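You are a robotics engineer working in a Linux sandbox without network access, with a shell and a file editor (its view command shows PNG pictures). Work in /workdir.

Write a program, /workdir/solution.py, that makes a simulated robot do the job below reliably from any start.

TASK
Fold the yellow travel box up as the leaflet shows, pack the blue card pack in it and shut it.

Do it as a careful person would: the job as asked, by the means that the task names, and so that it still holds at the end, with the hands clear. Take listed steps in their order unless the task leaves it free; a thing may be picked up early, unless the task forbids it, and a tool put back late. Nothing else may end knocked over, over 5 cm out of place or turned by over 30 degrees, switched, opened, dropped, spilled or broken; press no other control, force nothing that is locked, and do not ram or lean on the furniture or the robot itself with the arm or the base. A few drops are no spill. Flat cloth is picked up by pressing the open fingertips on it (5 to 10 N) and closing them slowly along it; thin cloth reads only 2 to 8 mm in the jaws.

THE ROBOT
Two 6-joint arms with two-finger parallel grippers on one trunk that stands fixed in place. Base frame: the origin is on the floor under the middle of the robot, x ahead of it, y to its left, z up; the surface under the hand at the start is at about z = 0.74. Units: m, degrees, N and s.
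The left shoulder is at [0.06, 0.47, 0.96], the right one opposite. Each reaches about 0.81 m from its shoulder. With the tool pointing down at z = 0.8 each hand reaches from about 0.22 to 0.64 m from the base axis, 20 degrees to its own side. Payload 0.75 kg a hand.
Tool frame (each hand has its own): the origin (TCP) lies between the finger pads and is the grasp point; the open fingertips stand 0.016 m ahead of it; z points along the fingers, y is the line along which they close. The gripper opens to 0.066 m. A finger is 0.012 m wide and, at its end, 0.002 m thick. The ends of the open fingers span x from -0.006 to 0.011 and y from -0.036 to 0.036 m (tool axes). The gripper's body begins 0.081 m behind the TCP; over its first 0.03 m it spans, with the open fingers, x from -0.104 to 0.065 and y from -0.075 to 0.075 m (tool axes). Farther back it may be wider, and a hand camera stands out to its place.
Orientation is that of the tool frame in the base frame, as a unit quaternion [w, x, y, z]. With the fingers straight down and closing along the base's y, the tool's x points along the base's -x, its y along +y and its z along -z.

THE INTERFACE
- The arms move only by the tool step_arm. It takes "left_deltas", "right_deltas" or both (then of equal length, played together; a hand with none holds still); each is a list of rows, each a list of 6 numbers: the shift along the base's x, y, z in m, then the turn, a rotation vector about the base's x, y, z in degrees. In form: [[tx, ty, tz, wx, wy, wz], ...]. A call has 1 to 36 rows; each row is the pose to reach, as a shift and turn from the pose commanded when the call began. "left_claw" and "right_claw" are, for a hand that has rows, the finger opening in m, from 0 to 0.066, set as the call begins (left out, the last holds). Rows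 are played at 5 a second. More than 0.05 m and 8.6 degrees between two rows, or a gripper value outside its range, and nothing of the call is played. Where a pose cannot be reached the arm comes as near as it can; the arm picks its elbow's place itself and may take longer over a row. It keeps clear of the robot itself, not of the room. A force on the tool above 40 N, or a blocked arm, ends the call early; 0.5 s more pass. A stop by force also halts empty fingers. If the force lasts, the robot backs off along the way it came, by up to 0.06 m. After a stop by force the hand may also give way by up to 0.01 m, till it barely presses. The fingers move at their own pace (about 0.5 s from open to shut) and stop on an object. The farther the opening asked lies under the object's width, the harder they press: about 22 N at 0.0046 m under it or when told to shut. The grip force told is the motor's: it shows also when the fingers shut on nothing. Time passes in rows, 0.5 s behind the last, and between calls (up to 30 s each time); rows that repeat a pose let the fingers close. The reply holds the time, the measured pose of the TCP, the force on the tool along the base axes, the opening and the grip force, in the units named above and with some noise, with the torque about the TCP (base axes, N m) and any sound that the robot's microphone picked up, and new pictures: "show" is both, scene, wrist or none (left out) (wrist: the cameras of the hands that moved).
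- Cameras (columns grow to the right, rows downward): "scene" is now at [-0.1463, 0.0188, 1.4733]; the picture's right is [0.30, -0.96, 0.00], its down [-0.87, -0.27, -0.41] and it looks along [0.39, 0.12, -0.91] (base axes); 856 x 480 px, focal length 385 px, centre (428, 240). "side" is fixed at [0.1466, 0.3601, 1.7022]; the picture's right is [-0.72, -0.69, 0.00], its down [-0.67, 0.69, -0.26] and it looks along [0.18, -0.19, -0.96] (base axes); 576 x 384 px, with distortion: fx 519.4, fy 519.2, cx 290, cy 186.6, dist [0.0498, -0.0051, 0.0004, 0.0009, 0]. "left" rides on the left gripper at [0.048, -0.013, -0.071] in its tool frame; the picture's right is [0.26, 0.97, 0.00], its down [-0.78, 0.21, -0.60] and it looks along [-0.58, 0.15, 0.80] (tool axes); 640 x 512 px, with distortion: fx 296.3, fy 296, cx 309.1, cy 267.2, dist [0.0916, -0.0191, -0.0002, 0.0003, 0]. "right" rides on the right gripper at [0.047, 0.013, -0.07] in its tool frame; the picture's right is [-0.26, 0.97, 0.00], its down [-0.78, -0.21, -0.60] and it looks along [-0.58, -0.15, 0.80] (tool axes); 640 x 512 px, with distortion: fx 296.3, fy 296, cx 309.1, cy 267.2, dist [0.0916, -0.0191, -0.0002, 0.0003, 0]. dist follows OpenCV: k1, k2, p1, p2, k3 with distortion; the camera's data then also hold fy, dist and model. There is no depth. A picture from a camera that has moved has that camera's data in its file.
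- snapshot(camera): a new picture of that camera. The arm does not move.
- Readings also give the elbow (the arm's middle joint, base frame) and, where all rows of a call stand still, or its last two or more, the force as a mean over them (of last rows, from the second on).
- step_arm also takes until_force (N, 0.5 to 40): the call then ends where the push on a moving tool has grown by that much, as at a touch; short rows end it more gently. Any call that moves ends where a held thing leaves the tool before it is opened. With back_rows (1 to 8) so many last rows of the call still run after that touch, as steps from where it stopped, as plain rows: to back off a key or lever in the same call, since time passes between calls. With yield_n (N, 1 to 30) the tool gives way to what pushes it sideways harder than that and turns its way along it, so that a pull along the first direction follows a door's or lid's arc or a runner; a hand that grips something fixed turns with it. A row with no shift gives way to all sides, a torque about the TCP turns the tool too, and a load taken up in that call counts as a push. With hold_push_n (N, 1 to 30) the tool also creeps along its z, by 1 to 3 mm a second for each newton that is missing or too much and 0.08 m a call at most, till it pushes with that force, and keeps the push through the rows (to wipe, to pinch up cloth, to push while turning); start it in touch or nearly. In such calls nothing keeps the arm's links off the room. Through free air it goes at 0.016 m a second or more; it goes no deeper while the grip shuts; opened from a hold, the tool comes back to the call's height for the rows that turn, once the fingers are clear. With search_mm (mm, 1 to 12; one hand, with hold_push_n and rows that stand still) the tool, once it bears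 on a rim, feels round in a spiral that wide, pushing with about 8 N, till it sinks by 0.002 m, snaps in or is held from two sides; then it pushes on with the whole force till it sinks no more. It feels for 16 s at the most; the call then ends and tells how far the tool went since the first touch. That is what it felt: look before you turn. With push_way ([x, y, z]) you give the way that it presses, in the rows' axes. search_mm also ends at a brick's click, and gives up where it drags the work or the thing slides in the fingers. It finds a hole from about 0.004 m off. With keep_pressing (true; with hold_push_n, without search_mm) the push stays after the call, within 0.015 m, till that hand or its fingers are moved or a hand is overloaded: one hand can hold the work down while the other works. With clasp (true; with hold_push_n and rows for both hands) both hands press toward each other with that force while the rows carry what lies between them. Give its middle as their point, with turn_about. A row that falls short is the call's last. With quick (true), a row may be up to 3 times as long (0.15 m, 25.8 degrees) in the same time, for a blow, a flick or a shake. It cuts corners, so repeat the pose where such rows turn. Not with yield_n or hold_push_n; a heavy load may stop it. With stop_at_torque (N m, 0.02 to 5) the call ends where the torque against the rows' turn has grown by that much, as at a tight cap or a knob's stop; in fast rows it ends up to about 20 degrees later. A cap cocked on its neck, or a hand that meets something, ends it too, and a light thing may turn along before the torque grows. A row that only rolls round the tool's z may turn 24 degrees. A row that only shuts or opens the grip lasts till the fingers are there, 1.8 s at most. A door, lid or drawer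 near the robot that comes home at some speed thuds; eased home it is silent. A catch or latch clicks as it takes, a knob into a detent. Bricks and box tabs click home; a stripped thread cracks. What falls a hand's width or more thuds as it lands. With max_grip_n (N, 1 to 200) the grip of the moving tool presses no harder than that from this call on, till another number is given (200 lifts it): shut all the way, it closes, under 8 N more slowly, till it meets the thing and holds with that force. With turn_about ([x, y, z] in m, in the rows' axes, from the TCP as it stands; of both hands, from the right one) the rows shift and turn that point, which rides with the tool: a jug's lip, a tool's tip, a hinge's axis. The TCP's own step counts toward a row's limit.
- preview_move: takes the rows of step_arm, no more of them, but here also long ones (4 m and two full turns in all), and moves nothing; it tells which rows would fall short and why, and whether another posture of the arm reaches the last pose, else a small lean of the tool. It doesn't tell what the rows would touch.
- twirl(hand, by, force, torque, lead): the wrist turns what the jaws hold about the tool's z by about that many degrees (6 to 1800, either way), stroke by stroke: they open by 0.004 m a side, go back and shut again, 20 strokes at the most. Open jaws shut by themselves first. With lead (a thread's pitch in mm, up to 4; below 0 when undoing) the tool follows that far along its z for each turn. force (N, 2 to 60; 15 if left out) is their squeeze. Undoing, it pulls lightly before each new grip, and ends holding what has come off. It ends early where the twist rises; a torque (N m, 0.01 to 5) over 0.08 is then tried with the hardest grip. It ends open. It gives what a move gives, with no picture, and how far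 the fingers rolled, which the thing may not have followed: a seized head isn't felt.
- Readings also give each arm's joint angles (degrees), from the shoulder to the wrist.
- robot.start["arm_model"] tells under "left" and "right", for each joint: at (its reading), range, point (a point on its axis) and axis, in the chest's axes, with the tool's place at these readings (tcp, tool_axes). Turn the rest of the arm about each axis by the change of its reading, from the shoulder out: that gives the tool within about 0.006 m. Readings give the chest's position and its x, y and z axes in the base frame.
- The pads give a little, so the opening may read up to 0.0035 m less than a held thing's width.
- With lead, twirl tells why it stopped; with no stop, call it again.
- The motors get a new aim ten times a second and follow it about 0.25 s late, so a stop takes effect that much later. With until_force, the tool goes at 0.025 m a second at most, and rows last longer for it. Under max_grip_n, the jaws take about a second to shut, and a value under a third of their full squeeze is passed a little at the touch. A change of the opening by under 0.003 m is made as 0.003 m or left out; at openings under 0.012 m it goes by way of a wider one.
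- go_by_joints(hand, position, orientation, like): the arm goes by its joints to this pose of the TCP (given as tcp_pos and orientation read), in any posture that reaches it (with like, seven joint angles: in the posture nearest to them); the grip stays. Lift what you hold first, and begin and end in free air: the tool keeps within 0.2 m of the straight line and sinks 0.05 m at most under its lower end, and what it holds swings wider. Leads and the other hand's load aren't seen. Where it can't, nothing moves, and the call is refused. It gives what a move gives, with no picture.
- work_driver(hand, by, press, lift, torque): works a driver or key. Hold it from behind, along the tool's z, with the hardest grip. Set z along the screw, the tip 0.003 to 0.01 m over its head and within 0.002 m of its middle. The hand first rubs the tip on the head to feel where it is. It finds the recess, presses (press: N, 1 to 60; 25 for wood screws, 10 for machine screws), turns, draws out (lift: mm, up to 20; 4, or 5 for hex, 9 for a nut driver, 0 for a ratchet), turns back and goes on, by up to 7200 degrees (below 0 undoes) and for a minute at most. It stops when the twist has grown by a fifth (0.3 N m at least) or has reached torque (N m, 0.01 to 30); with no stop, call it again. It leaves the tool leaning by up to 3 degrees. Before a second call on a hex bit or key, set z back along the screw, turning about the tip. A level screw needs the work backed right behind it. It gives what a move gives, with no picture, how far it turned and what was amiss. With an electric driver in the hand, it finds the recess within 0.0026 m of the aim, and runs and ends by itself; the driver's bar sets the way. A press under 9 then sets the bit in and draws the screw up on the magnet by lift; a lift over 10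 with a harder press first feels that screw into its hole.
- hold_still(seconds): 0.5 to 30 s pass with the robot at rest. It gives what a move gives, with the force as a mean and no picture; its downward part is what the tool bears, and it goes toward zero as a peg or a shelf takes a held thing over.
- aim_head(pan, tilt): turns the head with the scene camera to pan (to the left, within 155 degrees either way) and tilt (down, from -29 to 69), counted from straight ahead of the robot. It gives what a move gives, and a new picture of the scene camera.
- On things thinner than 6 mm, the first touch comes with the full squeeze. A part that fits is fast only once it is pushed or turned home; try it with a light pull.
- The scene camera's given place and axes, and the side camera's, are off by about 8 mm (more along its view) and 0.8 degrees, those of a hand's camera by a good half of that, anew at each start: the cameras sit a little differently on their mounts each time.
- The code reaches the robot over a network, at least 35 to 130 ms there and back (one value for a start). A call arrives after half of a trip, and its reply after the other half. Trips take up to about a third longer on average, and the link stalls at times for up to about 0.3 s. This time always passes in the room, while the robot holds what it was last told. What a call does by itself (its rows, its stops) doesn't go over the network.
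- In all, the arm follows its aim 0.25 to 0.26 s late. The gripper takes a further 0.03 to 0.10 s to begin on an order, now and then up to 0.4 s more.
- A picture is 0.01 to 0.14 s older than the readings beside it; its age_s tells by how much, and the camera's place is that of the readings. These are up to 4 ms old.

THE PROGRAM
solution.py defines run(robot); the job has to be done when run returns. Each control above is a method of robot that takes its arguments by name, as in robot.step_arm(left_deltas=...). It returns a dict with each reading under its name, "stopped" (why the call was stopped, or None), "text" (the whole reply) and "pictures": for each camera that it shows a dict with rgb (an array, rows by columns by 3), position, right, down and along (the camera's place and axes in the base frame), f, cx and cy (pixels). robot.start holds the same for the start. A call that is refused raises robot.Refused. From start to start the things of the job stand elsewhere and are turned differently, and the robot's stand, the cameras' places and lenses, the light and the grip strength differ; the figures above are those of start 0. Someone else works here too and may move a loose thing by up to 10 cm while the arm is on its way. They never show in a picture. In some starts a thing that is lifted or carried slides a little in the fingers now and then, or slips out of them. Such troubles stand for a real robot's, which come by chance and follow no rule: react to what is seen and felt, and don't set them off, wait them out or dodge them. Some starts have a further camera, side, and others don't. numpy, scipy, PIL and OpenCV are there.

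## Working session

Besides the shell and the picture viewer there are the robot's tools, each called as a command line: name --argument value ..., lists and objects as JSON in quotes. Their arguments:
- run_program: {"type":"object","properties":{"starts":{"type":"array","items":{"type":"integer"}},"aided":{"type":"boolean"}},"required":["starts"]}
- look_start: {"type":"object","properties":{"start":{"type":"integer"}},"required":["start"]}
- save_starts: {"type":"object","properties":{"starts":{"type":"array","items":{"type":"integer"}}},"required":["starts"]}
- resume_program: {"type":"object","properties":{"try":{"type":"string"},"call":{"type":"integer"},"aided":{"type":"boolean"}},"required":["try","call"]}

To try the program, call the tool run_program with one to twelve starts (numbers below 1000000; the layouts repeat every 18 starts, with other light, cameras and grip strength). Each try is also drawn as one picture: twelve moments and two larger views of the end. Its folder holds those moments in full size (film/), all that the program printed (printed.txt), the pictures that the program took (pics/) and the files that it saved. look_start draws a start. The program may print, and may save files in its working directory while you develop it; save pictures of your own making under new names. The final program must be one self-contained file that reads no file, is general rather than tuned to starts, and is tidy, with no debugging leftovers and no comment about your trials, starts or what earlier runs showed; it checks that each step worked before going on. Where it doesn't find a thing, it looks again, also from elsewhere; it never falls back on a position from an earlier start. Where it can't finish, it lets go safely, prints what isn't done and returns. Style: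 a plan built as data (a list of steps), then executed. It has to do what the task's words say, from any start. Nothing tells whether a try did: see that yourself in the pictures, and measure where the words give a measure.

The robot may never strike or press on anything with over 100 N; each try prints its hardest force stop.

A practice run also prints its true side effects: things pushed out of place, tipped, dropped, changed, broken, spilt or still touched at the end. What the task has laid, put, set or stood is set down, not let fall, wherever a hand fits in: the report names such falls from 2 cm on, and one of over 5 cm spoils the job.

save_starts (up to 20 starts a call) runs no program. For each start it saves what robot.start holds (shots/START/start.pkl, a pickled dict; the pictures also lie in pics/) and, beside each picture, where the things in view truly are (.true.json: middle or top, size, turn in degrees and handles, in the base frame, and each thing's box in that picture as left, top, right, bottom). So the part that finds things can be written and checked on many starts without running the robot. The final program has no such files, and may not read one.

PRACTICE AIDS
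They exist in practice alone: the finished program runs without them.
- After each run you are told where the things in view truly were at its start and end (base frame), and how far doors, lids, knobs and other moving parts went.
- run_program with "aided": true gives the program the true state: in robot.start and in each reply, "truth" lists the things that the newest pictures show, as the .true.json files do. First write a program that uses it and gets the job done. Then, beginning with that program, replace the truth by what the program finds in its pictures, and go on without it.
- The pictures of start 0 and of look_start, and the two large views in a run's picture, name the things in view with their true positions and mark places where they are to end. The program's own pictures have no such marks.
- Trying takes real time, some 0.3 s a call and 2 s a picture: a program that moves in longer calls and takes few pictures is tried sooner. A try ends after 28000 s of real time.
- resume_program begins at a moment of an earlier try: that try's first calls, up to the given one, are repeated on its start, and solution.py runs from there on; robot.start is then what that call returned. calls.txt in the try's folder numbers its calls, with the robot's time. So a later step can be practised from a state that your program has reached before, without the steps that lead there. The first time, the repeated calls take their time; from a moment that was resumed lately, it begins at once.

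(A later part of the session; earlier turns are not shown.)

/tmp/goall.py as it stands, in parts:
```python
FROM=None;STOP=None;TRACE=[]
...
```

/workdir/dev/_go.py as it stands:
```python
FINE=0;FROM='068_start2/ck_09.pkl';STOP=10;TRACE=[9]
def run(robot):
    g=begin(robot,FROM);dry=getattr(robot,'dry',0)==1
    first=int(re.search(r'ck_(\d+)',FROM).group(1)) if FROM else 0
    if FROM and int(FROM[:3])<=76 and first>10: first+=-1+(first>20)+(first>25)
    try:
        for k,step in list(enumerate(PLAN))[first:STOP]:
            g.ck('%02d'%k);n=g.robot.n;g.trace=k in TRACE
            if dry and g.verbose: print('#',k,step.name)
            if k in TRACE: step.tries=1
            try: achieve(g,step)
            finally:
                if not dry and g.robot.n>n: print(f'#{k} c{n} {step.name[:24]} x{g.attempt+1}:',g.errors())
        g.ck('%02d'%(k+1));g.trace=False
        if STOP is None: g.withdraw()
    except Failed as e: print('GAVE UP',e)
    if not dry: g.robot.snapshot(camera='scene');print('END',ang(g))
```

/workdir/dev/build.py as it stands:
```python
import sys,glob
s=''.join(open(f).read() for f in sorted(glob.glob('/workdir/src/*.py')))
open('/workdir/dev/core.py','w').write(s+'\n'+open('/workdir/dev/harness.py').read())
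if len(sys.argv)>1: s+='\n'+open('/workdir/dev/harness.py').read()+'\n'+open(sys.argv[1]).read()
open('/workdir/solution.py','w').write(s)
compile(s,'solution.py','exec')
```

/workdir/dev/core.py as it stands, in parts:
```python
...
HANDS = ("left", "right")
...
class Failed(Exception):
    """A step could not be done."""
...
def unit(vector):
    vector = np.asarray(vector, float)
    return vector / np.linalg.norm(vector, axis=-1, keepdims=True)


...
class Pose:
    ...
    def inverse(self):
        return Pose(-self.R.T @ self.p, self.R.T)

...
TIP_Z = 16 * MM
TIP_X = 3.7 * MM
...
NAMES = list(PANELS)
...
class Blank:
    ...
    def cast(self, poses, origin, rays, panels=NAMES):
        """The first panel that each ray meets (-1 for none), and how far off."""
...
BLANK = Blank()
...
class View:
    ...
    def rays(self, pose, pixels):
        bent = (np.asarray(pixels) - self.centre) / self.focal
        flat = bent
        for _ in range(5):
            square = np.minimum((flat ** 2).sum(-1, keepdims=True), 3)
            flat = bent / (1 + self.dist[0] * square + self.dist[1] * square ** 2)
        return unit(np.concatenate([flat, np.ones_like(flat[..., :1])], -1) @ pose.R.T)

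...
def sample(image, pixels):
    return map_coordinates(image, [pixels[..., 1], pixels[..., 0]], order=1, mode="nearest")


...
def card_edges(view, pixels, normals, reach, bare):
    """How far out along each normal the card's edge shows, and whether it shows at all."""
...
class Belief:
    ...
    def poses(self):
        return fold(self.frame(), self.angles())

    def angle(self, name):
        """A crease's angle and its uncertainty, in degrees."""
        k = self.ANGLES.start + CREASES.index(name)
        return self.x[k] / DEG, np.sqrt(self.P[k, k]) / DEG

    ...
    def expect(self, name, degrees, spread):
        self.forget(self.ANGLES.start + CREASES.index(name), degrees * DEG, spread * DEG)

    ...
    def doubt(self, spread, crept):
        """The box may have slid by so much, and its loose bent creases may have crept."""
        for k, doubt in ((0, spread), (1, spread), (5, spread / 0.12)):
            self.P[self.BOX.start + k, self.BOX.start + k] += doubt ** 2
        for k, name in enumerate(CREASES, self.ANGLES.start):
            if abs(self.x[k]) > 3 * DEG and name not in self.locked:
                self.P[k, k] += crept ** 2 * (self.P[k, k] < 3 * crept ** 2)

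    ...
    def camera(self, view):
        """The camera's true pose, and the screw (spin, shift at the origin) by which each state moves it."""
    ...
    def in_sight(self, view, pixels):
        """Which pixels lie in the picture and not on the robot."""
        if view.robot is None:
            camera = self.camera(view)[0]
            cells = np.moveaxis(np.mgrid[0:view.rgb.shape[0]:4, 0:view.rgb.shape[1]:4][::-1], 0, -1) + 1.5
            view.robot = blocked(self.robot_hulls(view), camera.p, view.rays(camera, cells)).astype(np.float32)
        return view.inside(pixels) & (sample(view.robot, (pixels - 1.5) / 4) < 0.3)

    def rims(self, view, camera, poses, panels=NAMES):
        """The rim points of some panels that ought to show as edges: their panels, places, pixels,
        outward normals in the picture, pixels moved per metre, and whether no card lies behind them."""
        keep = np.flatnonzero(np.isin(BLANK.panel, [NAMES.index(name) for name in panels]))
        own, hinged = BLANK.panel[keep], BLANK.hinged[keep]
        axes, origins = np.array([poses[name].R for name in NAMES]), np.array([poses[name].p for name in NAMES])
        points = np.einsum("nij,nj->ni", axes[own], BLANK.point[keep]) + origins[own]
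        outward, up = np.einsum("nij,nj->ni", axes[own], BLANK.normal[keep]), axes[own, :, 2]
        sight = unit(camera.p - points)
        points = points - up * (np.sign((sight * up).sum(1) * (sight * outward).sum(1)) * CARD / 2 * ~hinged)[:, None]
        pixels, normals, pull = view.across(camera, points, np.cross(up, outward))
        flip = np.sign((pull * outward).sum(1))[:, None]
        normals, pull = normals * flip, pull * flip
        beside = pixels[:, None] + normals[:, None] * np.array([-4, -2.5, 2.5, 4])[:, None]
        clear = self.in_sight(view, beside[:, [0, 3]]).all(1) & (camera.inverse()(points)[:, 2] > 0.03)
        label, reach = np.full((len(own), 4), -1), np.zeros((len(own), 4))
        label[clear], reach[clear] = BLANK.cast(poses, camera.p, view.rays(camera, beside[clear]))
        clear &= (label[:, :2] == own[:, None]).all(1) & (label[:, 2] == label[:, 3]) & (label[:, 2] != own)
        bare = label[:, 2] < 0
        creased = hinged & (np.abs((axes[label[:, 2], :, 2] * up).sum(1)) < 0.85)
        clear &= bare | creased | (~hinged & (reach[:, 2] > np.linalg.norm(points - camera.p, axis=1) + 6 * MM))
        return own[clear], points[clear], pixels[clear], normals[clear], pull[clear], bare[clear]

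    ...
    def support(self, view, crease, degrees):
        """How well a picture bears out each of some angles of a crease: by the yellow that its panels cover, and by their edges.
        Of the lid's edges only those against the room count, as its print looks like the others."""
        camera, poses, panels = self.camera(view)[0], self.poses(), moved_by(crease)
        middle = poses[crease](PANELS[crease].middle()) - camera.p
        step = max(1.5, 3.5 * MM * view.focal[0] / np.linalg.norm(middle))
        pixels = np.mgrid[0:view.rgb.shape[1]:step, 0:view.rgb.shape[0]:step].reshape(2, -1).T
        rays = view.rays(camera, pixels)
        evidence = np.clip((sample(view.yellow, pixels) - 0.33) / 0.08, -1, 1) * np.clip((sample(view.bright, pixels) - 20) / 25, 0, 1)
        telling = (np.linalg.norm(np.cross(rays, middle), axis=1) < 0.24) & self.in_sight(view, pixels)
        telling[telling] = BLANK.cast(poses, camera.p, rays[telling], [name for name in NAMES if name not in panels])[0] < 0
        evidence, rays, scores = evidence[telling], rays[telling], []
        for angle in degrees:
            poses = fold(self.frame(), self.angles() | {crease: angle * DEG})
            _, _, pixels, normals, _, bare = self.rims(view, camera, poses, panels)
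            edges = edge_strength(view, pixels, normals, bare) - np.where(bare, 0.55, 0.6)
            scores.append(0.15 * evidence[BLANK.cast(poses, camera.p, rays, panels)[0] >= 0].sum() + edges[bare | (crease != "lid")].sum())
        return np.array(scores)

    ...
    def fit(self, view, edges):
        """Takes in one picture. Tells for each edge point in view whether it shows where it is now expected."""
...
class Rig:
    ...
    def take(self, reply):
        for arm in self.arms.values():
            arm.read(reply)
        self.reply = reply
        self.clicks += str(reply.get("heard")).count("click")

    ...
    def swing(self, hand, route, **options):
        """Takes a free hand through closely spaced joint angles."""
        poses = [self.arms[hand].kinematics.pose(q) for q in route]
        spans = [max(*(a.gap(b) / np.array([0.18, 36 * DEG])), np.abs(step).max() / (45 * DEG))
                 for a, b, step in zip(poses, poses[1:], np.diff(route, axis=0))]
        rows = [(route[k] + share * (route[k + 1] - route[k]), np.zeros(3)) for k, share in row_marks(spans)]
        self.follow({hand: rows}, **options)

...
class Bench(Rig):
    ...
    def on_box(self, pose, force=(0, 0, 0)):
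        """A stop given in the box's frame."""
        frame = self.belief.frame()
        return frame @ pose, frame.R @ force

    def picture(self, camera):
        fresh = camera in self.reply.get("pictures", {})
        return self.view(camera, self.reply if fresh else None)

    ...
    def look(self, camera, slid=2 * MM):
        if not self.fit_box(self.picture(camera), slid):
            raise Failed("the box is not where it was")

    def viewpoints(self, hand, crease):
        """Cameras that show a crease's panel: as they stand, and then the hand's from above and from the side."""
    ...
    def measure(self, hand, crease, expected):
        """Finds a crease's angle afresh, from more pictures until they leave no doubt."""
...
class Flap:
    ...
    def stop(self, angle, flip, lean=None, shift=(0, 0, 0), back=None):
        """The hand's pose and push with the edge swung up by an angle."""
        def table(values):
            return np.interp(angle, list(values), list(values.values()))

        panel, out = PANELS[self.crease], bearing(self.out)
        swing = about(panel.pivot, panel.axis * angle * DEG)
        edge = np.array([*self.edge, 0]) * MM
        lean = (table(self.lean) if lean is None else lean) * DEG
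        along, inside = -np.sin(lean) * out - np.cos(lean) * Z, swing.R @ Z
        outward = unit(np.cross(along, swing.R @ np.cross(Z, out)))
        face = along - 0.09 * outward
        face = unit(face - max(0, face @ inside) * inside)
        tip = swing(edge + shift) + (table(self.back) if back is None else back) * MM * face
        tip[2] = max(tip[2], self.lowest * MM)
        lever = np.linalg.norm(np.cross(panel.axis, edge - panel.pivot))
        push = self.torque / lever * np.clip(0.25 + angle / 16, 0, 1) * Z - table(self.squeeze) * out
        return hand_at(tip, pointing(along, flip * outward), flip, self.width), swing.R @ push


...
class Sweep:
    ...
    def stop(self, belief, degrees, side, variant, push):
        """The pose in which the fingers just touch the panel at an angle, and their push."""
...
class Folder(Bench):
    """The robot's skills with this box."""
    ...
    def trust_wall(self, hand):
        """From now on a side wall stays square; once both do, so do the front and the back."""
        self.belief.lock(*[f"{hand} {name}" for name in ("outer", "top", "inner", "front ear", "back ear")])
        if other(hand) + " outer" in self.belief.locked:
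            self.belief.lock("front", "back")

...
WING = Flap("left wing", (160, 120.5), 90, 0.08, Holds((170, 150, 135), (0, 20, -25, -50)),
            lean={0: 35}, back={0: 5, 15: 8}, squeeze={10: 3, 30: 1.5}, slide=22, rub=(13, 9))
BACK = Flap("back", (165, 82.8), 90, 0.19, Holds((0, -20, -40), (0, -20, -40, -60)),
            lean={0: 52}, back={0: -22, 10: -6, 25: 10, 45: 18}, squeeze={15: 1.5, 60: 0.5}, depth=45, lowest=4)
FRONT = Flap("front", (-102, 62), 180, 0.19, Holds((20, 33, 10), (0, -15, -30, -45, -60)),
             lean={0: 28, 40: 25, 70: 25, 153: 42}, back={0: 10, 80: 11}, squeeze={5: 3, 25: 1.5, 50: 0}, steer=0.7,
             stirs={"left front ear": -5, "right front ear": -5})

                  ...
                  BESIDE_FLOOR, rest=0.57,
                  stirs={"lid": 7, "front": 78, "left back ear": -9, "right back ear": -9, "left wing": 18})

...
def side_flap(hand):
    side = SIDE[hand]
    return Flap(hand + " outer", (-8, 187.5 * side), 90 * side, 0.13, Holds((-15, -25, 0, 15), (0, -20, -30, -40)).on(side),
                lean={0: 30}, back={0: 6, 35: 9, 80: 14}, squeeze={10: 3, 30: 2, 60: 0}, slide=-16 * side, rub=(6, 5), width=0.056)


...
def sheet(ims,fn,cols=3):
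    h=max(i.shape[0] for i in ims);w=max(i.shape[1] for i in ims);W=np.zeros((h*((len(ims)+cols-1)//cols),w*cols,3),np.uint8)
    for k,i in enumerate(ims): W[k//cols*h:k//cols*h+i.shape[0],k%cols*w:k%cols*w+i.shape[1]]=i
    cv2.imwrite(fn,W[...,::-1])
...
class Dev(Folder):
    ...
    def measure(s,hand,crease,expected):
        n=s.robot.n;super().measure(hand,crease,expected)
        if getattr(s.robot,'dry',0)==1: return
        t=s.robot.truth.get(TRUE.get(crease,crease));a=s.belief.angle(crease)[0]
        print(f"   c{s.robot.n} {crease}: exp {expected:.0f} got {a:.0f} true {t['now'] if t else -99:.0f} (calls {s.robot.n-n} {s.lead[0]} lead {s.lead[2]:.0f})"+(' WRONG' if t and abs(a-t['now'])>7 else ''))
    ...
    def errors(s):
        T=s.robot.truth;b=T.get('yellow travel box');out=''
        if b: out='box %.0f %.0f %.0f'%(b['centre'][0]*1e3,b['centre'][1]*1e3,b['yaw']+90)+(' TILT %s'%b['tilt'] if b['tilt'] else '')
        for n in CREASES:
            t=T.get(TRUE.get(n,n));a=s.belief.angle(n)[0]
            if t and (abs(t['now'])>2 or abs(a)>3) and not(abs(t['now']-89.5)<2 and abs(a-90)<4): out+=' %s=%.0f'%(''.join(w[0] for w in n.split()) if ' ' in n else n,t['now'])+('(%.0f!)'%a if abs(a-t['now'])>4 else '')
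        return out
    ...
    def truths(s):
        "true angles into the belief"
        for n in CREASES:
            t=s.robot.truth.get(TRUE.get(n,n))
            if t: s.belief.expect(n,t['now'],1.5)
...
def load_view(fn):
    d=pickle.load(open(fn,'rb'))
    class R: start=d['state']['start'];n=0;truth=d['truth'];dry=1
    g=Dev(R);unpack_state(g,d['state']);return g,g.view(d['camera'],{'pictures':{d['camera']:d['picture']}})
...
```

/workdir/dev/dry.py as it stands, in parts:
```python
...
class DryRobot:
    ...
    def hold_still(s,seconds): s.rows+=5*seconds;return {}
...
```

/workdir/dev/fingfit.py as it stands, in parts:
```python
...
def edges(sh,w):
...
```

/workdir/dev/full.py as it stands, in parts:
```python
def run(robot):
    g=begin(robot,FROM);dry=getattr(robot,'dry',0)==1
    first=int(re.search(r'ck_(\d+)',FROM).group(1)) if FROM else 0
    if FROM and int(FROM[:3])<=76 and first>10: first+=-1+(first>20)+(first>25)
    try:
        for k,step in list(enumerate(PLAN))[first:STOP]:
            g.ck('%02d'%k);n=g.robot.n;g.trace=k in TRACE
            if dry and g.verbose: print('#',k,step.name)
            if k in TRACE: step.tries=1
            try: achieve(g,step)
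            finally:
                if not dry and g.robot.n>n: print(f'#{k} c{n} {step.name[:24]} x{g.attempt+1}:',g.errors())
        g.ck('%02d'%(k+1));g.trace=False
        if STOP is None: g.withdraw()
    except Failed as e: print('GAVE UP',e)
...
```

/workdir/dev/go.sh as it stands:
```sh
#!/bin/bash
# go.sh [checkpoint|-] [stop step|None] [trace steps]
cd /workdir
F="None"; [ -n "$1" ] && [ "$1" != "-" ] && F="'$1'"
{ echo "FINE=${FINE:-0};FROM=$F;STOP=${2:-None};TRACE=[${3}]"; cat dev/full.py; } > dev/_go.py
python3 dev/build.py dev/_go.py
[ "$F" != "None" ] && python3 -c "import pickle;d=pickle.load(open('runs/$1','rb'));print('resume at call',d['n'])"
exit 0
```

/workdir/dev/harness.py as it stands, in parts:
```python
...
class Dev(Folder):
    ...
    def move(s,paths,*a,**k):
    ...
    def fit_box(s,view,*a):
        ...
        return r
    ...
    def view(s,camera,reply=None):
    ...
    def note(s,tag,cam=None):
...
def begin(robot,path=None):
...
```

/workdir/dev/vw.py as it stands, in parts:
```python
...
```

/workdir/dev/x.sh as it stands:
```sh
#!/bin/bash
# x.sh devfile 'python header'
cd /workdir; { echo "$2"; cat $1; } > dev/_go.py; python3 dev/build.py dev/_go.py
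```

resume_program --try "068_start2" --call 66 --aided true

```text
start 2: the program ran to its end; ended at 269 s after 26 calls; force stops 0; side effects: travel box is still touched; picture: runs/077_start2/film.png
truly, at the start (base frame, m): yellow travel box middle [0.379, 0.239, 0.741], turned -58.0 degrees; blue card pack middle [0.422, -0.052, 0.752], turned -74.0 degrees; yellow travel box inside top [0.382, 0.241, 0.742], turned -58.0 degrees; yellow travel box left lid wing middle [0.462, 0.409, 0.741], turned to 0.0 degrees (shut 90.0, open 0.0); yellow travel box left back ear middle [0.385, 0.376, 0.741], turned to 0.0 degrees (shut 90.0, open 0.0); yellow travel box lid middle [0.513, 0.323, 0.741], turned to -0.0 degrees (shut 90.0, open 0.0); yellow travel box back wall middle [0.446, 0.281, 0.741], turned to -0.0 degrees (shut 90.0, open 0.0); yellow travel box right front ear middle [0.372, 0.102, 0.741], turned to -0.0 degrees (shut 90.0, open 0.0); yellow travel box left outer wall middle [0.318, 0.336, 0.741], turned to -0.0 degrees (shut 90.0, open 0.0); yellow travel box left wall top middle [0.304, 0.358, 0.741], turned to 0.0 degrees (shut 90.0, open 0.0); yellow travel box tuck flap middle [0.577, 0.362, 0.741], turned to -0.0 degrees (shut 90.0, open 0.0); yellow travel box left inner wall middle [0.291, 0.38, 0.741], turned to 0.0 degrees (shut 90.0, open 0.0); yellow travel box front wall middle [0.312, 0.197, 0.741], turned to 0.0 degrees (shut 90.0, open 0.0); yellow travel box right wall top middle [0.453, 0.12, 0.741], turned to 0.0 degrees (shut 90.0, open 0.0); yellow travel box right inner wall middle [0.466, 0.099, 0.741], turned to 0.0 degrees (shut 90.0, open 0.0); yellow travel box right outer wall middle [0.439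, 0.142, 0.741], turned to 0.0 degrees (shut 90.0, open 0.0)
truly, at the end (base frame, m): yellow travel box middle [0.401, 0.037, 0.741], turned -93.0 degrees; blue card pack middle [0.432, -0.287, 0.752], turned -75.0 degrees; yellow travel box inside top [0.405, 0.037, 0.742], turned -93.0 degrees; yellow travel box right outer wall middle [0.396, -0.077, 0.741], turned to 0.1 degrees (shut 90.0, open 0.0); yellow travel box right back ear middle [0.467, -0.078, 0.757], turned to 0.2 degrees (shut 90.0, open 0.0); yellow travel box back wall middle [0.473, 0.034, 0.758], turned to 46.4 degrees (shut 90.0, open 0.0); yellow travel box right wall top middle [0.395, -0.103, 0.741], turned to -0.2 degrees (shut 90.0, open 0.0); yellow travel box left front ear middle [0.34, 0.153, 0.761], turned to -0.1 degrees (shut 90.0, open 0.0); yellow travel box right front ear middle [0.33, -0.072, 0.76], turned to -0.1 degrees (shut 90.0, open 0.0); yellow travel box front wall middle [0.334, 0.04, 0.762], turned to 62.7 degrees (shut 90.0, open 0.0); yellow travel box right inner wall middle [0.394, -0.128, 0.741], turned to 0.2 degrees (shut 90.0, open 0.0); yellow travel box left outer wall middle [0.406, 0.152, 0.741], turned to 0.1 degrees (shut 90.0, open 0.0); yellow travel box right lid wing middle [0.525, -0.068, 0.816], turned to 0.2 degrees (shut 90.0, open 0.0); yellow travel box lid middle [0.527, 0.032, 0.814], turned to -0.4 degrees (shut 90.0, open 0.0); yellow travel box left wall top middle [0.407, 0.177, 0.741], turned to -0.1 degrees (shut 90.0, open 0.0); yellow travel box left inner wall middle [0.408, 0.203, 0.741], turned to 0.1 degrees (shut 90.0, open 0.0)
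truly, parts that move: yellow travel box left lid wing turns from 90 (shut) to 0 (open) degrees: 0 at the start, 0 to 18.9 on the way, 18.8 at the end; yellow travel box left back ear turns from 90 (shut) to 0 (open) degrees: 0 at the start, 0 to 0.1 on the way, 0.1 at the end; yellow travel box lid turns from 90 (shut) to 0 (open) degrees: -0 at the start, -0.5 to -0 on the way, -0.4 at the end; yellow travel box back wall turns from 90 (shut) to 0 (open) degrees: -0 at the start, -0 to 46.7 on the way, 46.4 at the end; yellow travel box right front ear turns from 90 (shut) to 0 (open) degrees: -0 at the start, -0.1 to -0 on the way, -0.1 at the end; yellow travel box left outer wall turns from 90 (shut) to 0 (open) degrees: -0 at the start, -0 to 0.2 on the way, 0.1 at the end; yellow travel box left wall top turns from 90 (shut) to 0 (open) degrees: 0 at the start, -0.1 to 0 on the way, -0.1 at the end; yellow travel box tuck flap turns from 90 (shut) to 0 (open) degrees: -0 at the start, -0 to 0.1 on the way, 0.1 at the end
[0] c69 l: tip [-110.   62.    9.] f [ 0. -1.  0.] w66  box 399 38 0 t0 back=47
[1] c72 r: tip [166. -19.  86.] f [-6. -7.  1.] w0  box 399 38 0 t9 lw=19
[2] c74 l: tip [-96.  65.   4.] f [-2.  3.  0.] w66  box 399 38 0 t9 
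[3] c76 r: tip [126. -18. 123.] f [ 4.  5. -1.] w0  box 399 38 0 t6 back=46
[4] c79 r: tip [ 18. -48.   2.] f [-3. -6. 10.] w0  box 401 39 -1 t1 front=11
[5] c81 r: tip [ 18. -49.   1.] f [ 4.  5. 14.] w0  box 401 39 -1 t0 front=15
[6] c89 l: tip [-66.  61.  35.] f [ 0.  0. -2.] w66 | hold [ 16. -53.   1.] [ 2.  3. 14.] box 401 37 -2 t0 front=63
   c91 fit left 127 0.43 LOST
   c91 front: exp 91 got 63 true 63 (calls 0 left lead 59)
#9 c66 crease the front wall x1: box 401 37 -2 front=63 back=46 lfe=-0(-5!)
GAVE UP the robot could not crease the front wall
END box [0.401, 0.037, 0.741] -3 t0 back=46 front=63
```

```bash
cd /workdir && ls runs/077_start2/views; F=1 S=.75 python3 dev/vw.py /tmp/a.png 4 077_start2:082 077_start2:084 077_start2:085 077_start2:086 2>&1 | tail
```

```text
068_left.pkl
070_left.pkl
071_right.pkl
073_right.pkl
075_left.pkl
077_right.pkl
080_right.pkl
082_right.pkl
083_left.pkl
085_left.pkl
086_left.pkl
090_left.pkl
091_left.pkl
082_right.pkl box 401 39 -1 front=15(0!) back=46 seen (np.int64(94), np.float64(0.8173913043478261))
Traceback (most recent call last):
  File "/workdir/dev/vw.py", line 6, in <module>
    fn=glob.glob('/workdir/runs/'+fn.replace(':','/views/')+'*')[0]
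       ~~~~~~~~~~~~~~~~~~~~~~~~~~~~~~~~~~~~~~~~~~~~~~~~~~~~~~~~~^^^
IndexError: list index out of range
```

```bash
cd /workdir && F=1 S=.75 python3 dev/vw.py /tmp/a.png 4 077_start2:083 077_start2:085 077_start2:086 077_start2:090 2>&1 | tail
```

```text
083_left.pkl box 401 39 -1 front=15 back=46 seen (np.int64(178), np.float64(0.8768472906403941))
085_left.pkl box 401 38 -2 front=94 back=46 seen (np.int64(209), np.float64(0.8461538461538461))
086_left.pkl box 401 38 -2 front=130 back=46 seen (np.int64(218), np.float64(0.8825910931174089))
   c0 fit left 124 0.46 
090_left.pkl box 401 37 -2 front=63(92!) back=46 lfe=-0(-5!) seen (np.int64(124), np.float64(0.45925925925925926))
```

View /tmp/a.png

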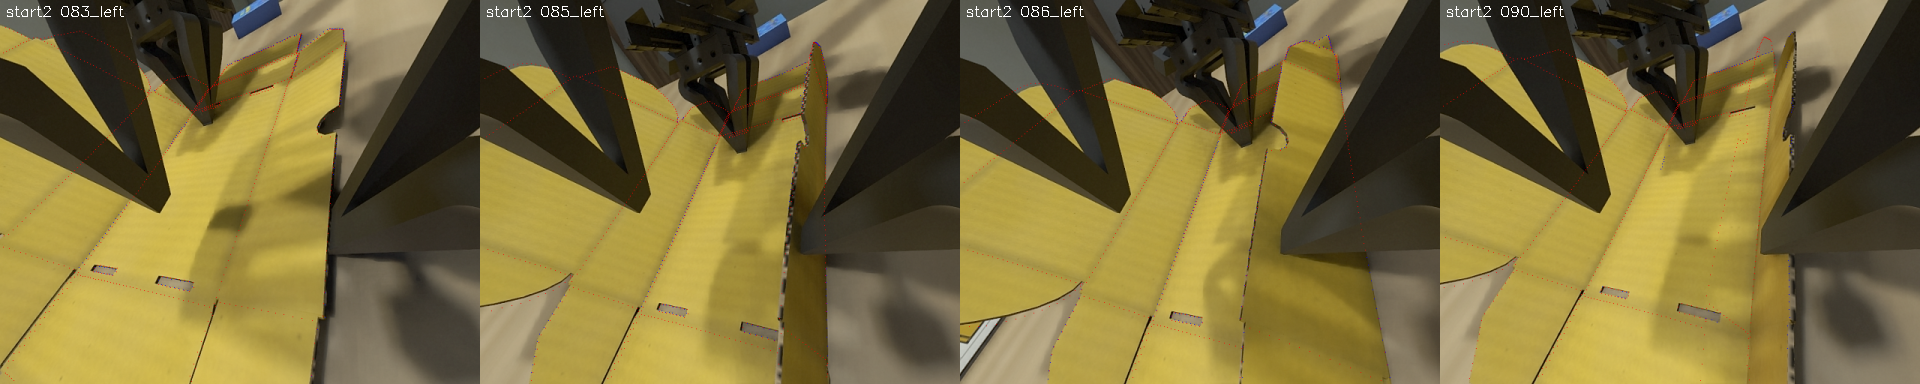

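```bash
cd /workdir && cat > dev/t1.py <<'E'
def run(robot):
    g=begin(robot,FROM);hand='left';flap=FRONT;flip=-1
    g.belief.expect('front',126,8);g.fit_box(g.view('left'));print(g.belief.angle('front'))
    for a in (136,142,148,153):
        pose,push=flap.stop(a,flip)
        g.move({hand:[g.on_box(pose,push)]},speed=.03,spin=20);print(a,(pose([TIP_X,flip*flap.width/2,TIP_Z])*1e3).round(),push.round(1));g.note(str(a),hand)
    for k in range(3): g.take(g.robot.hold_still(seconds=5));g.note('wait',hand)
E
dev/x.sh dev/t1.py "FROM='077_start2/views/086_left.pkl'"
```

```text
(no output)
```

resume_program --try "077_start2" --call 86 --aided true

```text
start 2: the program ran to its end; ended at 264 s after 15 calls; force stops 0; side effects: travel box is still touched; travel box front is still touched; picture: runs/078_start2/film.png
truly, at the start (base frame, m): yellow travel box middle [0.379, 0.239, 0.741], turned -58.0 degrees; blue card pack middle [0.422, -0.052, 0.752], turned -74.0 degrees; yellow travel box inside top [0.382, 0.241, 0.742], turned -58.0 degrees; yellow travel box left lid wing middle [0.462, 0.409, 0.741], turned to 0.0 degrees (shut 90.0, open 0.0); yellow travel box left back ear middle [0.385, 0.376, 0.741], turned to 0.0 degrees (shut 90.0, open 0.0); yellow travel box lid middle [0.513, 0.323, 0.741], turned to -0.0 degrees (shut 90.0, open 0.0); yellow travel box back wall middle [0.446, 0.281, 0.741], turned to -0.0 degrees (shut 90.0, open 0.0); yellow travel box right front ear middle [0.372, 0.102, 0.741], turned to -0.0 degrees (shut 90.0, open 0.0); yellow travel box left outer wall middle [0.318, 0.336, 0.741], turned to -0.0 degrees (shut 90.0, open 0.0); yellow travel box left wall top middle [0.304, 0.358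, 0.741], turned to 0.0 degrees (shut 90.0, open 0.0); yellow travel box tuck flap middle [0.577, 0.362, 0.741], turned to -0.0 degrees (shut 90.0, open 0.0); yellow travel box left inner wall middle [0.291, 0.38, 0.741], turned to 0.0 degrees (shut 90.0, open 0.0); yellow travel box front wall middle [0.312, 0.197, 0.741], turned to 0.0 degrees (shut 90.0, open 0.0); yellow travel box right wall top middle [0.453, 0.12, 0.741], turned to 0.0 degrees (shut 90.0, open 0.0); yellow travel box right inner wall middle [0.466, 0.099, 0.741], turned to 0.0 degrees (shut 90.0, open 0.0); yellow travel box right outer wall middle [0.439, 0.142, 0.741], turned to 0.0 degrees (shut 90.0, open 0.0)
truly, at the end (base frame, m): yellow travel box middle [0.406, 0.038, 0.741], turned -96.0 degrees; blue card pack middle [0.432, -0.287, 0.752], turned -75.0 degrees; yellow travel box inside top [0.41, 0.037, 0.742], turned -96.0 degrees; yellow travel box right outer wall middle [0.395, -0.076, 0.741], turned to 0.8 degrees (shut 90.0, open 0.0); yellow travel box front wall middle [0.37, 0.041, 0.753], turned to 148.0 degrees (shut 90.0, open 0.0); yellow travel box left front ear middle [0.374, 0.151, 0.762], turned to -25.9 degrees (shut 90.0, open 0.0); yellow travel box right front ear middle [0.353, -0.068, 0.762], turned to -25.9 degrees (shut 90.0, open 0.0); yellow travel box left outer wall middle [0.418, 0.151, 0.741], turned to 0.6 degrees (shut 90.0, open 0.0); yellow travel box right back ear middle [0.466, -0.082, 0.757], turned to 0.2 degrees (shut 90.0, open 0.0); yellow travel box back wall middle [0.478, 0.03, 0.758], turned to 46.2 degrees (shut 90.0, open 0.0); yellow travel box right wall top middle [0.393, -0.102, 0.742], turned to -0.2 degrees (shut 90.0,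 open 0.0); yellow travel box left wall top middle [0.42, 0.177, 0.741], turned to -0.2 degrees (shut 90.0, open 0.0); yellow travel box left back ear middle [0.488, 0.143, 0.757], turned to 0.1 degrees (shut 90.0, open 0.0); yellow travel box right inner wall middle [0.39, -0.127, 0.742], turned to 0.1 degrees (shut 90.0, open 0.0); yellow travel box left inner wall middle [0.423, 0.202, 0.742], turned to 0.0 degrees (shut 90.0, open 0.0); yellow travel box left lid wing middle [0.54, 0.124, 0.82], turned to 18.7 degrees (shut 90.0, open 0.0)
truly, parts that move: yellow travel box left lid wing turns from 90 (shut) to 0 (open) degrees: 0 at the start, 0 to 18.9 on the way, 18.7 at the end; yellow travel box left back ear turns from 90 (shut) to 0 (open) degrees: 0 at the start, 0 to 0.1 on the way, 0.1 at the end; yellow travel box lid turns from 90 (shut) to 0 (open) degrees: -0 at the start, -0.5 to -0 on the way, -0.5 at the end; yellow travel box back wall turns from 90 (shut) to 0 (open) degrees: -0 at the start, -0 to 46.7 on the way, 46.2 at the end; yellow travel box right front ear turns from 90 (shut) to 0 (open) degrees: -0 at the start, -25.9 to -0 on the way, -25.9 at the end; yellow travel box left outer wall turns from 90 (shut) to 0 (open) degrees: -0 at the start, -0 to 0.6 on the way, 0.6 at the end; yellow travel box left wall top turns from 90 (shut) to 0 (open) degrees: 0 at the start, -0.2 to 0 on the way, -0.2 at the end; yellow travel box tuck flap turns from 90 (shut) to 0 (open) degrees: -0 at the start, -0 to 0.1 on the way, 0.1 at the end
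(np.float64(129.77468523835682), np.float64(1.132384802878064))
136 [-31.  62.  24.] [ 2.9  0.  -3. ]
[0] 136 l: tip [-31.  60.  26.] f [-1. -3.  3.] w66 | hold [ 18. -51.   1.] [ 4.  6. 13.] box 401 38 -2 t0 back=46 front=136
142 [-11.  62.  35.] [ 2.5  0.  -3.3]
[1] 142 l: tip [-15.  63.  31.] f [-6.  4.  1.] w66 | hold [ 19. -53.   1.] [ 4.  3. 14.] box 405 38 -5 t0 front=139 lfe=-2 rfe=-2
148 [-8. 62. 30.] [ 2.2  0.  -3.5]
[2] 148 l: tip [-10.  62.  29.] f [-5.  3.  4.] w66 | hold [ 19. -53.   1.] [ 3.  2. 15.] box 405 38 -5 t0 front=143 lfe=-10 lw=19 rfe=-10 ro=1
153 [-5. 62. 26.] [ 1.9  0.  -3.7]
[3] 153 l: tip [-7. 62. 27.] f [-3.  2.  7.] w66 | hold [ 18. -54.   1.] [ 2.  2. 14.] box 406 38 -6 t0 front=147 lfe=-18 lo=1 rfe=-18
[4] wait l: tip [-6. 62. 27.] f [-2.  1.  5.] w66 | hold [ 18. -54.   1.] [ 2.  2. 16.] box 406 38 -6 t0 lfe=-24 rfe=-24
[5] wait l: tip [-6. 62. 26.] f [-1.  1.  6.] w66 | hold [ 18. -54.   1.] [ 3.  2. 14.] box 406 38 -6 t0 front=148 lfe=-25 rfe=-25
[6] wait l: tip [-6. 61. 26.] f [-0.  0.  5.] w66 | hold [ 18. -54.   1.] [ 1.  2. 15.] box 406 38 -6 t0 lfe=-26 rfe=-26
```

```bash
cd /workdir && python3 - <<'E'
import sys;sys.path.insert(0,'/workdir/dev');from sub import *
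f='src/50_job.py'
sub(f,"        face = unit(face - max(0, face @ inside) * inside)\n","        face = unit(face - max(0, face @ inside) * inside)\n        face = face * -np.sign(face @ swing.R @ out)\n")
E
dev/go.sh 068_start0/ck_09.pkl 11 ; python3 - <<'E'
import sys;sys.path.insert(0,'/workdir/dev')
from core import *
for name,fl,A in (('F',FRONT,(0,15,40,60,90,130,140,145,153)),('B',BACK,(0,10,25,45,70,97)),('W',WING,(0,8,15,30)),('S',side_flap('right'),(0,8,30,70))):
    print(name,[(fl.stop(a,1)[0]([TIP_X,fl.width/2,TIP_Z])*1e3).round().astype(int).tolist() for a in A])
E
```

```text
resume at call 96
F [[-97, 62, -1], [-95, 62, 3], [-86, 62, 20], [-74, 62, 31], [-56, 62, 35], [-34, 62, 27], [-29, 62, 22], [-27, 62, 20], [-25, 62, 16]]
B [[165, 101, 12], [163, 88, 22], [154, 74, 41], [132, 68, 67], [92, 68, 92], [44, 69, 97]]
W [[160, 117, -1], [160, 116, 0], [160, 114, 4], [160, 110, 13]]
S [[-8, -184, -1], [-8, -183, 8], [-8, -170, 41], [-8, -119, 79]]
```

resume_program --try "068_start0" --call 96 --aided true

```text
start 0: the program ran to its end; ended at 432 s after 37 calls; force stops 0; side effects: travel box right side is still touched; picture: runs/079_start0/film.png
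truly, at the start (base frame, m): yellow travel box middle [0.264, 0.224, 0.741], turned -117.0 degrees; blue card pack middle [0.315, -0.048, 0.752], turned -65.0 degrees; yellow travel box inside top [0.267, 0.222, 0.742], turned -117.0 degrees; yellow travel box right back ear middle [0.281, 0.088, 0.741], turned to 0.0 degrees (shut 90.0, open 0.0); yellow travel box right lid wing middle [0.36, 0.061, 0.741], turned to 0.0 degrees (shut 90.0, open 0.0); yellow travel box right inner wall middle [0.187, 0.077, 0.741], turned to 0.0 degrees (shut 90.0, open 0.0); yellow travel box right wall top middle [0.199, 0.099, 0.741], turned to 0.0 degrees (shut 90.0, open 0.0); yellow travel box right outer wall middle [0.211, 0.122, 0.741], turned to 0.0 degrees (shut 90.0, open 0.0); yellow travel box back wall middle [0.334, 0.187, 0.741], turned to -0.0 degrees (shut 90.0, open 0.0); yellow travel box lid middle [0.404, 0.151, 0.741], turned to -0.0 degrees (shut 90.0, open 0.0); yellow travel box left inner wall middle [0.34, 0.371, 0.741], turned to 0.0 degrees (shut 90.0, open 0.0); yellow travel box left wall top middle [0.328, 0.348, 0.741], turned to 0.0 degrees (shut 90.0, open 0.0); yellow travel box tuck flap middle [0.471, 0.116, 0.741], turned to -0.0 degrees (shut 90.0, open 0.0); yellow travel box left front ear middle [0.246, 0.36, 0.741], turned to -0.0 degrees (shut 90.0, open 0.0); yellow travel box left outer wall middle [0.316, 0.325, 0.741], turned to -0.0 degrees (shut 90.0, open 0.0); yellow travel box left back ear middle [0.385, 0.288, 0.741], turned to 0.0 degrees (shut 90.0, open 0.0)
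truly, at the end (base frame, m): yellow travel box middle [0.371, 0.031, 0.741], turned -90.0 degrees; blue card pack middle [0.425, -0.294, 0.752], turned -65.0 degrees; yellow travel box inside top [0.375, 0.031, 0.742], turned -90.0 degrees; yellow travel box right wall top middle [0.371, -0.11, 0.741], turned to 1.4 degrees (shut 90.0, open 0.0); yellow travel box right outer wall middle [0.371, -0.084, 0.741], turned to -0.2 degrees (shut 90.0, open 0.0); yellow travel box right inner wall middle [0.371, -0.135, 0.742], turned to 0.1 degrees (shut 90.0, open 0.0); yellow travel box right front ear middle [0.305, -0.081, 0.762], turned to -14.0 degrees (shut 90.0, open 0.0); yellow travel box left lid wing middle [0.414, 0.13, 0.844], turned to 13.1 degrees (shut 90.0, open 0.0); yellow travel box right back ear middle [0.431, -0.082, 0.763], turned to -11.3 degrees (shut 90.0, open 0.0); yellow travel box right lid wing middle [0.418, -0.069, 0.845], turned to 0.1 degrees (shut 90.0, open 0.0); yellow travel box left back ear middle [0.432, 0.143, 0.763], turned to -11.3 degrees (shut 90.0, open 0.0); yellow travel box tuck flap middle [0.408, 0.03, 0.917], turned to 0.4 degrees (shut 90.0, open 0.0); yellow travel box front wall middle [0.311, 0.031, 0.764], turned to 80.4 degrees (shut 90.0, open 0.0); yellow travel box lid middle [0.418, 0.03, 0.842], turned to 6.7 degrees (shut 90.0, open 0.0); yellow travel box back wall middle [0.427, 0.03, 0.765], turned to 91.3 degrees (shut 90.0, open 0.0); yellow travel box left wall top middle [0.372, 0.171, 0.741], turned to -0.1 degrees (shut 90.0, open 0.0)
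truly, parts that move: yellow travel box right back ear turns from 90 (shut) to 0 (open) degrees: 0 at the start, -25 to 0.2 on the way, -11.3 at the end; yellow travel box right lid wing turns from 90 (shut) to 0 (open) degrees: 0 at the start, 0 to 0.2 on the way, 0.1 at the end; yellow travel box right inner wall turns from 90 (shut) to 0 (open) degrees: 0 at the start, 0 to 0.3 on the way, 0.1 at the end; yellow travel box right wall top turns from 90 (shut) to 0 (open) degrees: 0 at the start, -0.2 to 1.9 on the way, 1.4 at the end; yellow travel box right outer wall turns from 90 (shut) to 0 (open) degrees: 0 at the start, -0.2 to 2.2 on the way, -0.2 at the end; yellow travel box back wall turns from 90 (shut) to 0 (open) degrees: -0 at the start, -0.1 to 118 on the way, 91.3 at the end; yellow travel box lid turns from 90 (shut) to 0 (open) degrees: -0 at the start, -0.1 to 18.4 on the way, 6.7 at the end; yellow travel box left inner wall turns from 90 (shut) to 0 (open) degrees: 0 at the start, 0 to 0.6 on the way, 0.1 at the end
   c114 front: exp 91 got 90 true 90 (calls 0 left lead 15)
#9 c96 crease the front wall x1: box 391 27 -1 back=58(63!) lfe=-14(-5!) rfe=-14(-7!)
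   c132 back: exp 90 got 89 true 91 (calls 0 left lead 17)
#10 c114 crease the back wall x1: box 371 31 0 front=80 lid=7 lbe=-11 lw=13(18!) rfe=-14 rbe=-11
END box [0.371, 0.031, 0.741] 0 t0 back=91 front=80 lbe=-11 lw=13 lid=7 rbe=-11 rfe=-14 rt=1
```

```bash
cd /workdir && python3 - <<'E'
import sys;sys.path.insert(0,'/workdir/dev');from sub import *
f='src/50_job.py'
sub(f,'stirs={"left front ear": -5, "right front ear": -5})','stirs={"left front ear": -13, "right front ear": -13})')
sub(f,'stirs={"lid": 7, "front": 78, "left back ear": -9, "right back ear": -9, "left wing": 18})','stirs={"lid": 7, "front": 78, "left back ear": -11, "right back ear": -11, "left wing": 14})')
E
python3 dev/build.py; cat > dev/miss.py <<'E'
import sys;sys.path.insert(0,'/workdir/dev')
from core import *
ims=[]
for fn in sys.argv[1:]:
    fn=glob.glob('/workdir/runs/'+fn.replace(':','/views/')+'*')[0];g,v=load_view(fn);b=g.belief
    if os.environ.get('T'): g.truths()
    b.doubt(.002,.03);ag=b.fit(v,b.box_edges)
    own,pts,px,n,pull,bare=b.rims(v,b.camera(v)[0],b.poses());miss,found=card_edges(v,px,n,np.full(len(px),3.),bare)
    im=(255*(v.rgb/255.)**.7).astype(np.uint8)
    for p,m,f in zip(px,miss,found): cv2.circle(im,tuple(int(x) for x in p),2,(0,0,255) if f and abs(m)<1.5 else (255,0,255) if f else (255,0,0),-1)
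    ims.append(im[::-1,::-1] if v.camera!='scene' else im);print(ag.sum(),len(ag),g.errors())
sheet(ims,'/tmp/a.png',3)
E
python3 dev/miss.py 076_start13:402 068_start13:246 068_start13:309
```

```text
57 153 box 352 34 1 lid=-20 tuck=44 lw=85 rt=88 ri=92 rw=92(87!)
21 45 box 404 41 -2 front=87 back=87 lid=-8(-13!) lw=13(18!) ri=92
17 65 box 403 33 -5 lid=-22(-26!) li=92 lw=14 ri=92
```

View /tmp/a.png

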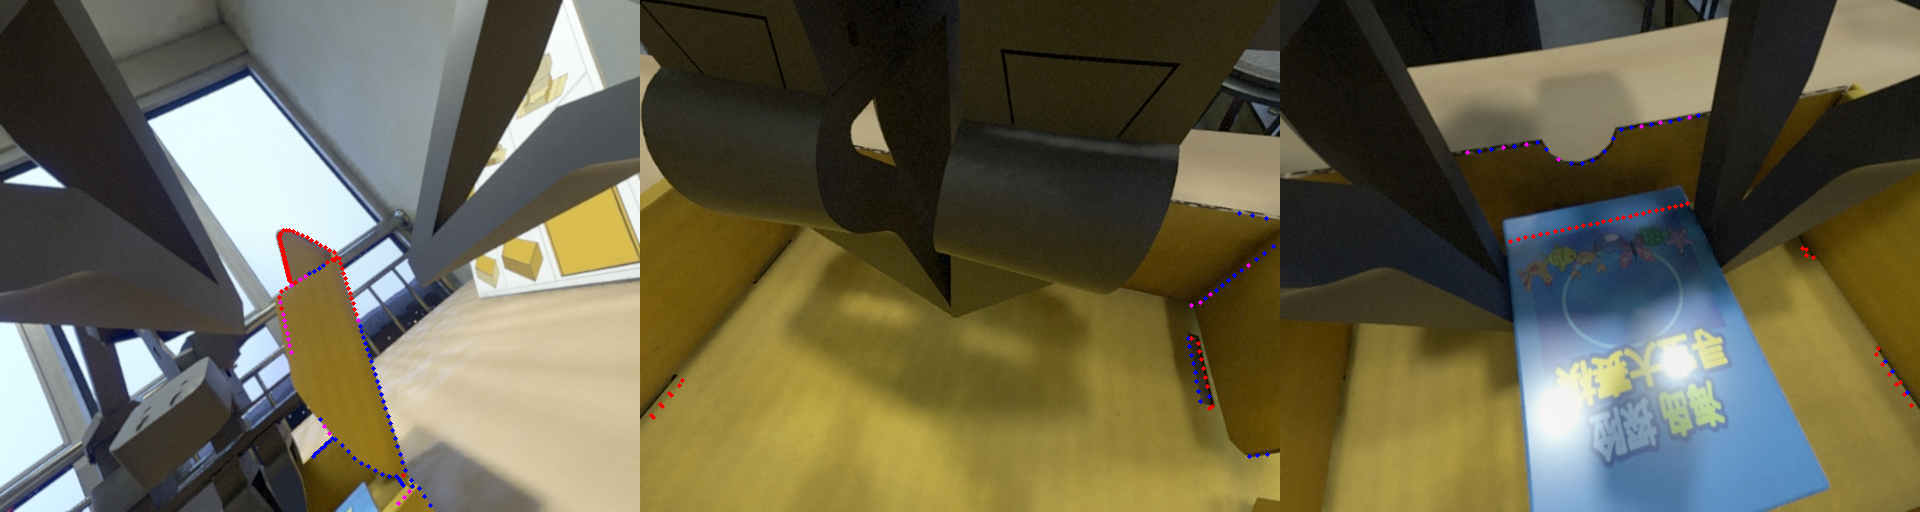

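```bash
cd /workdir && cat > dev/reg.py <<'E'
"""regression of measure() on saved views"""
import sys;sys.path.insert(0,'/workdir/dev')
from core import *
res=[]
for d in sys.argv[1:]:
    for l in open(d+'/printed.txt'):
        m=re.match(r'\s+c(\d+) (.*): exp (\S+) got (\S+) true (\S+) \(calls (\d+)',l)
        if not m: continue
        n,cr,e,got,t,k=m.groups();n,k=int(n),int(k);e,t=float(e),float(t)
        fns=[f for f in sorted(glob.glob(d+'/views/*')) if n-k<=int(os.path.basename(f)[:3])<=n]
        if t<-90 or not fns: continue
        g,v=load_view(fns[0]);vs=[load_view(f)[1] for f in fns];used=[]
        g.viewpoints=lambda h,c:[x.camera for x in vs];it=iter(vs)
        def pic(c): used.append(c);return next(it)
        g.picture=pic
        try: Folder.measure(g,'left',cr,e);a=g.belief.angle(cr)[0]
        except Failed: a=np.nan
        res.append(a-t)
        if not abs(a-t)<4 or g.lead[2]<8: print(d[5:],n,cr,'exp',e,'old',got,'new %.0f'%a,'true',t,len(used),'/',len(vs),'lead %.0f'%g.lead[2])
print(len(res),'rms %.1f'%np.sqrt(np.nanmean(np.square(res))))
E
python3 - <<'E'
import sys;sys.path.insert(0,'/workdir/dev');from sub import *
f='src/30_vision.py'
sub(f,"        clear = self.in_sight(view, beside[:, [0, 3]]).all(1) & (camera.inverse()(points)[:, 2] > 0.03)\n",
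"        clear = self.in_sight(view, beside[:, [0, 3]]).all(1) & (camera.inverse()(points)[:, 2] > 0.03) & (sample(view.blue, beside[:, 0]) < 0.18)\n")
E
python3 dev/build.py; time python3 dev/reg.py runs/068_start{0,2,13} runs/076_start13 runs/079_start0 2>&1 | grep -v " fit " | tail -30
```

```text
068_start0 114 front exp 31.0 old 3 new 4 true 0.0 1 / 1 lead 71
068_start0 193 left back ear exp 89.0 old 99 new 99 true 92.0 3 / 3 lead 18
068_start0 308 right outer exp 90.0 old 62 new 62 true 51.0 2 / 2 lead 11
068_start0 335 right outer exp 90.0 old 5 new 1 true 14.0 3 / 3 lead 24
068_start0 351 right top exp 89.0 old 97 new 97 true 83.0 1 / 1 lead 10
068_start2 83 front exp 31.0 old 0 new 4 true 0.0 1 / 1 lead 70
068_start2 96 front exp 31.0 old -1 new 5 true 0.0 1 / 1 lead 69
068_start2 197 left back ear exp 89.0 old 93 new 93 true 89.0 3 / 3 lead 14
068_start2 270 lid exp -13.0 old -12 new -12 true -8.0 1 / 1 lead 2
068_start2 320 right outer exp 90.0 old 48 new 35 true 51.0 3 / 4 lead 22
068_start2 348 right outer exp 90.0 old 9 new 4 true 11.0 3 / 4 lead 21
068_start2 369 right outer exp 7.0 old 15 new 7 true 12.0 3 / 4 lead 10
068_start2 372 right top exp 89.0 old 128 new 82 true 124.0 1 / 4 lead 12
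068_start13 198 lid exp -13.0 old -13 new -13 true -8.0 1 / 1 lead 2
076_start13 405 right wing exp 86.0 old 97 new 97 true 92.0 3 / 3 lead 11
70 rms 6.5
real	0m38.268s
user	1m0.472s
sys	0m0.344s
```

```bash
cd /workdir && python3 - <<'E'
import sys;sys.path.insert(0,'/workdir/dev');from sub import *
f='src/30_vision.py'
sub(f,"""        telling[telling] = BLANK.cast(poses, camera.p, rays[telling], [name for name in NAMES if name not in panels])[0] < 0
""","""        others = [name for name in NAMES if name not in panels]
        telling[telling] = BLANK.cast(poses, camera.p, rays[telling], others)[0] < 0
""")
sub(f,"""            scores.append(0.15 * evidence[BLANK.cast(poses, camera.p, rays, panels)[0] >= 0].sum() + edges[bare | (crease != "lid")].sum())""",
"""            counts = np.where(bare, BLANK.cast(poses, camera.p, view.rays(camera, pixels - 2.5 * normals), others)[0] < 0, crease != "lid")
            scores.append(0.15 * evidence[BLANK.cast(poses, camera.p, rays, panels)[0] >= 0].sum() + edges[counts].sum())""")
f='src/45_bench.py'
sub(f,"""        if not self.fit_box(self.picture(camera), slid):
            raise Failed("the box is not where it was")

    def viewpoints""","""        if not any(self.fit_box(self.picture(each), slid) for each in (camera, "scene")):
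            raise Failed("the box is not where it was")

    def viewpoints""")
E
python3 dev/build.py; python3 dev/reg.py runs/068_start{0,2,13} runs/076_start13 runs/079_start0 2>&1 | grep -v " fit " | tail -30;  python3 - <<'E'
import sys;sys.path.insert(0,'/workdir/dev')
from core import *
for fn,cr,e in (('450_right','lid',90),('451_scene','lid',90),('444_right','lid',90),('446_right','lid',90)):
    g,v=load_view(f'/workdir/runs/076_start13/views/{fn}.pkl')
    for h in HANDS: g.trust_wall(h)
    g.belief.expect('tuck',90,4);g.belief.expect(cr,e,6);ok=g.fit_box(v);d=np.arange(60,100,2.);s=g.belief.support(v,cr,d)
    print(fn,ok,g.seen,g.errors(),g.belief.angle(cr),s.round())
E
```

```text
068_start0 114 front exp 31.0 old 3 new 4 true 0.0 1 / 1 lead 71
068_start0 308 right outer exp 90.0 old 62 new 62 true 51.0 2 / 2 lead 11
068_start0 335 right outer exp 90.0 old 5 new 1 true 14.0 3 / 3 lead 20
068_start0 351 right top exp 89.0 old 97 new 95 true 83.0 1 / 1 lead 4
068_start2 83 front exp 31.0 old 0 new 4 true 0.0 1 / 1 lead 70
068_start2 96 front exp 31.0 old -1 new 5 true 0.0 1 / 1 lead 69
068_start2 164 left front ear exp -0.0 old -0 new -3 true -2.0 3 / 3 lead 7
068_start2 177 left front ear exp -0.0 old -0 new 0 true -2.0 3 / 3 lead 5
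068_start2 197 left back ear exp 89.0 old 93 new 97 true 89.0 3 / 3 lead 16
068_start2 270 lid exp -13.0 old -12 new -12 true -8.0 1 / 1 lead 2
068_start2 320 right outer exp 90.0 old 48 new 35 true 51.0 3 / 4 lead 20
068_start2 348 right outer exp 90.0 old 9 new 7 true 11.0 4 / 4 lead 112
068_start2 369 right outer exp 7.0 old 15 new 7 true 12.0 3 / 4 lead 10
068_start2 372 right top exp 89.0 old 128 new 81 true 124.0 4 / 4 lead 17
068_start13 172 right back ear exp 89.0 old 93 new 93 true 91.0 1 / 1 lead 6
068_start13 198 lid exp -13.0 old -13 new -13 true -8.0 1 / 1 lead 2
076_start13 405 right wing exp 86.0 old 97 new 97 true 92.0 3 / 3 lead 11
076_start13 451 lid exp 89.0 old 84 new 89 true 91.0 2 / 2 lead 2
079_start0 114 front exp 91.0 old 90 new 90 true 90.0 1 / 1 lead 8
70 rms 6.4
450_right True (np.int64(155), np.float64(0.9064327485380117)) box 352 32 3 rt=88 ri=92 rw=92(96!) (np.float64(90.00000000000003), np.float64(6.000000000273568)) [-23. -21. -19. -19. -23. -29. -28. -26. -23. -18. -10.  -3.  -1.   0.   0.   0.   0.   0.   0.   0.]
451_scene True (np.int64(63), np.float64(0.984375)) box 352 32 3 lw=89 rt=88 ri=92 rw=92(96!) (np.float64(90.49789832995133), np.float64(5.585020508597448)) [0. 0. 0. 0. 0. 0. 0. 0. 0. 0. 0. 0. 0. 0. 0. 0. 0. 0. 0. 0.]
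   c0 fit right 25 0.35 LOST
444_right False (np.int64(25), np.float64(0.352112676056338)) box 357 33 3 lid=74(90!) tuck=100(90!) lw=88 rt=88 ri=92 rw=92(96!) (np.float64(90.0), np.float64(6.000000000273568)) [-22. -21. -19. -17. -14. -13. -11.  -9.  -6.  -6.  -8.  -9. -10.  -3.   1.   1.   1.   1.   1.   1.]
446_right True (np.int64(89), np.float64(0.6357142857142857)) box 353 33 3 lid=75(91!) tuck=100(90!) lw=88 rt=88 ri=92 rw=92(96!) (np.float64(90.59261822847331), np.float64(3.6470285922857237)) [-21. -30. -29. -28. -26. -24. -23. -20. -16. -16. -15. -14.  -5.   0.   0.   0.   0.   0.   0.   0.]
```

```bash
cd /workdir && dev/go.sh - None
```

```text
(no output)
```

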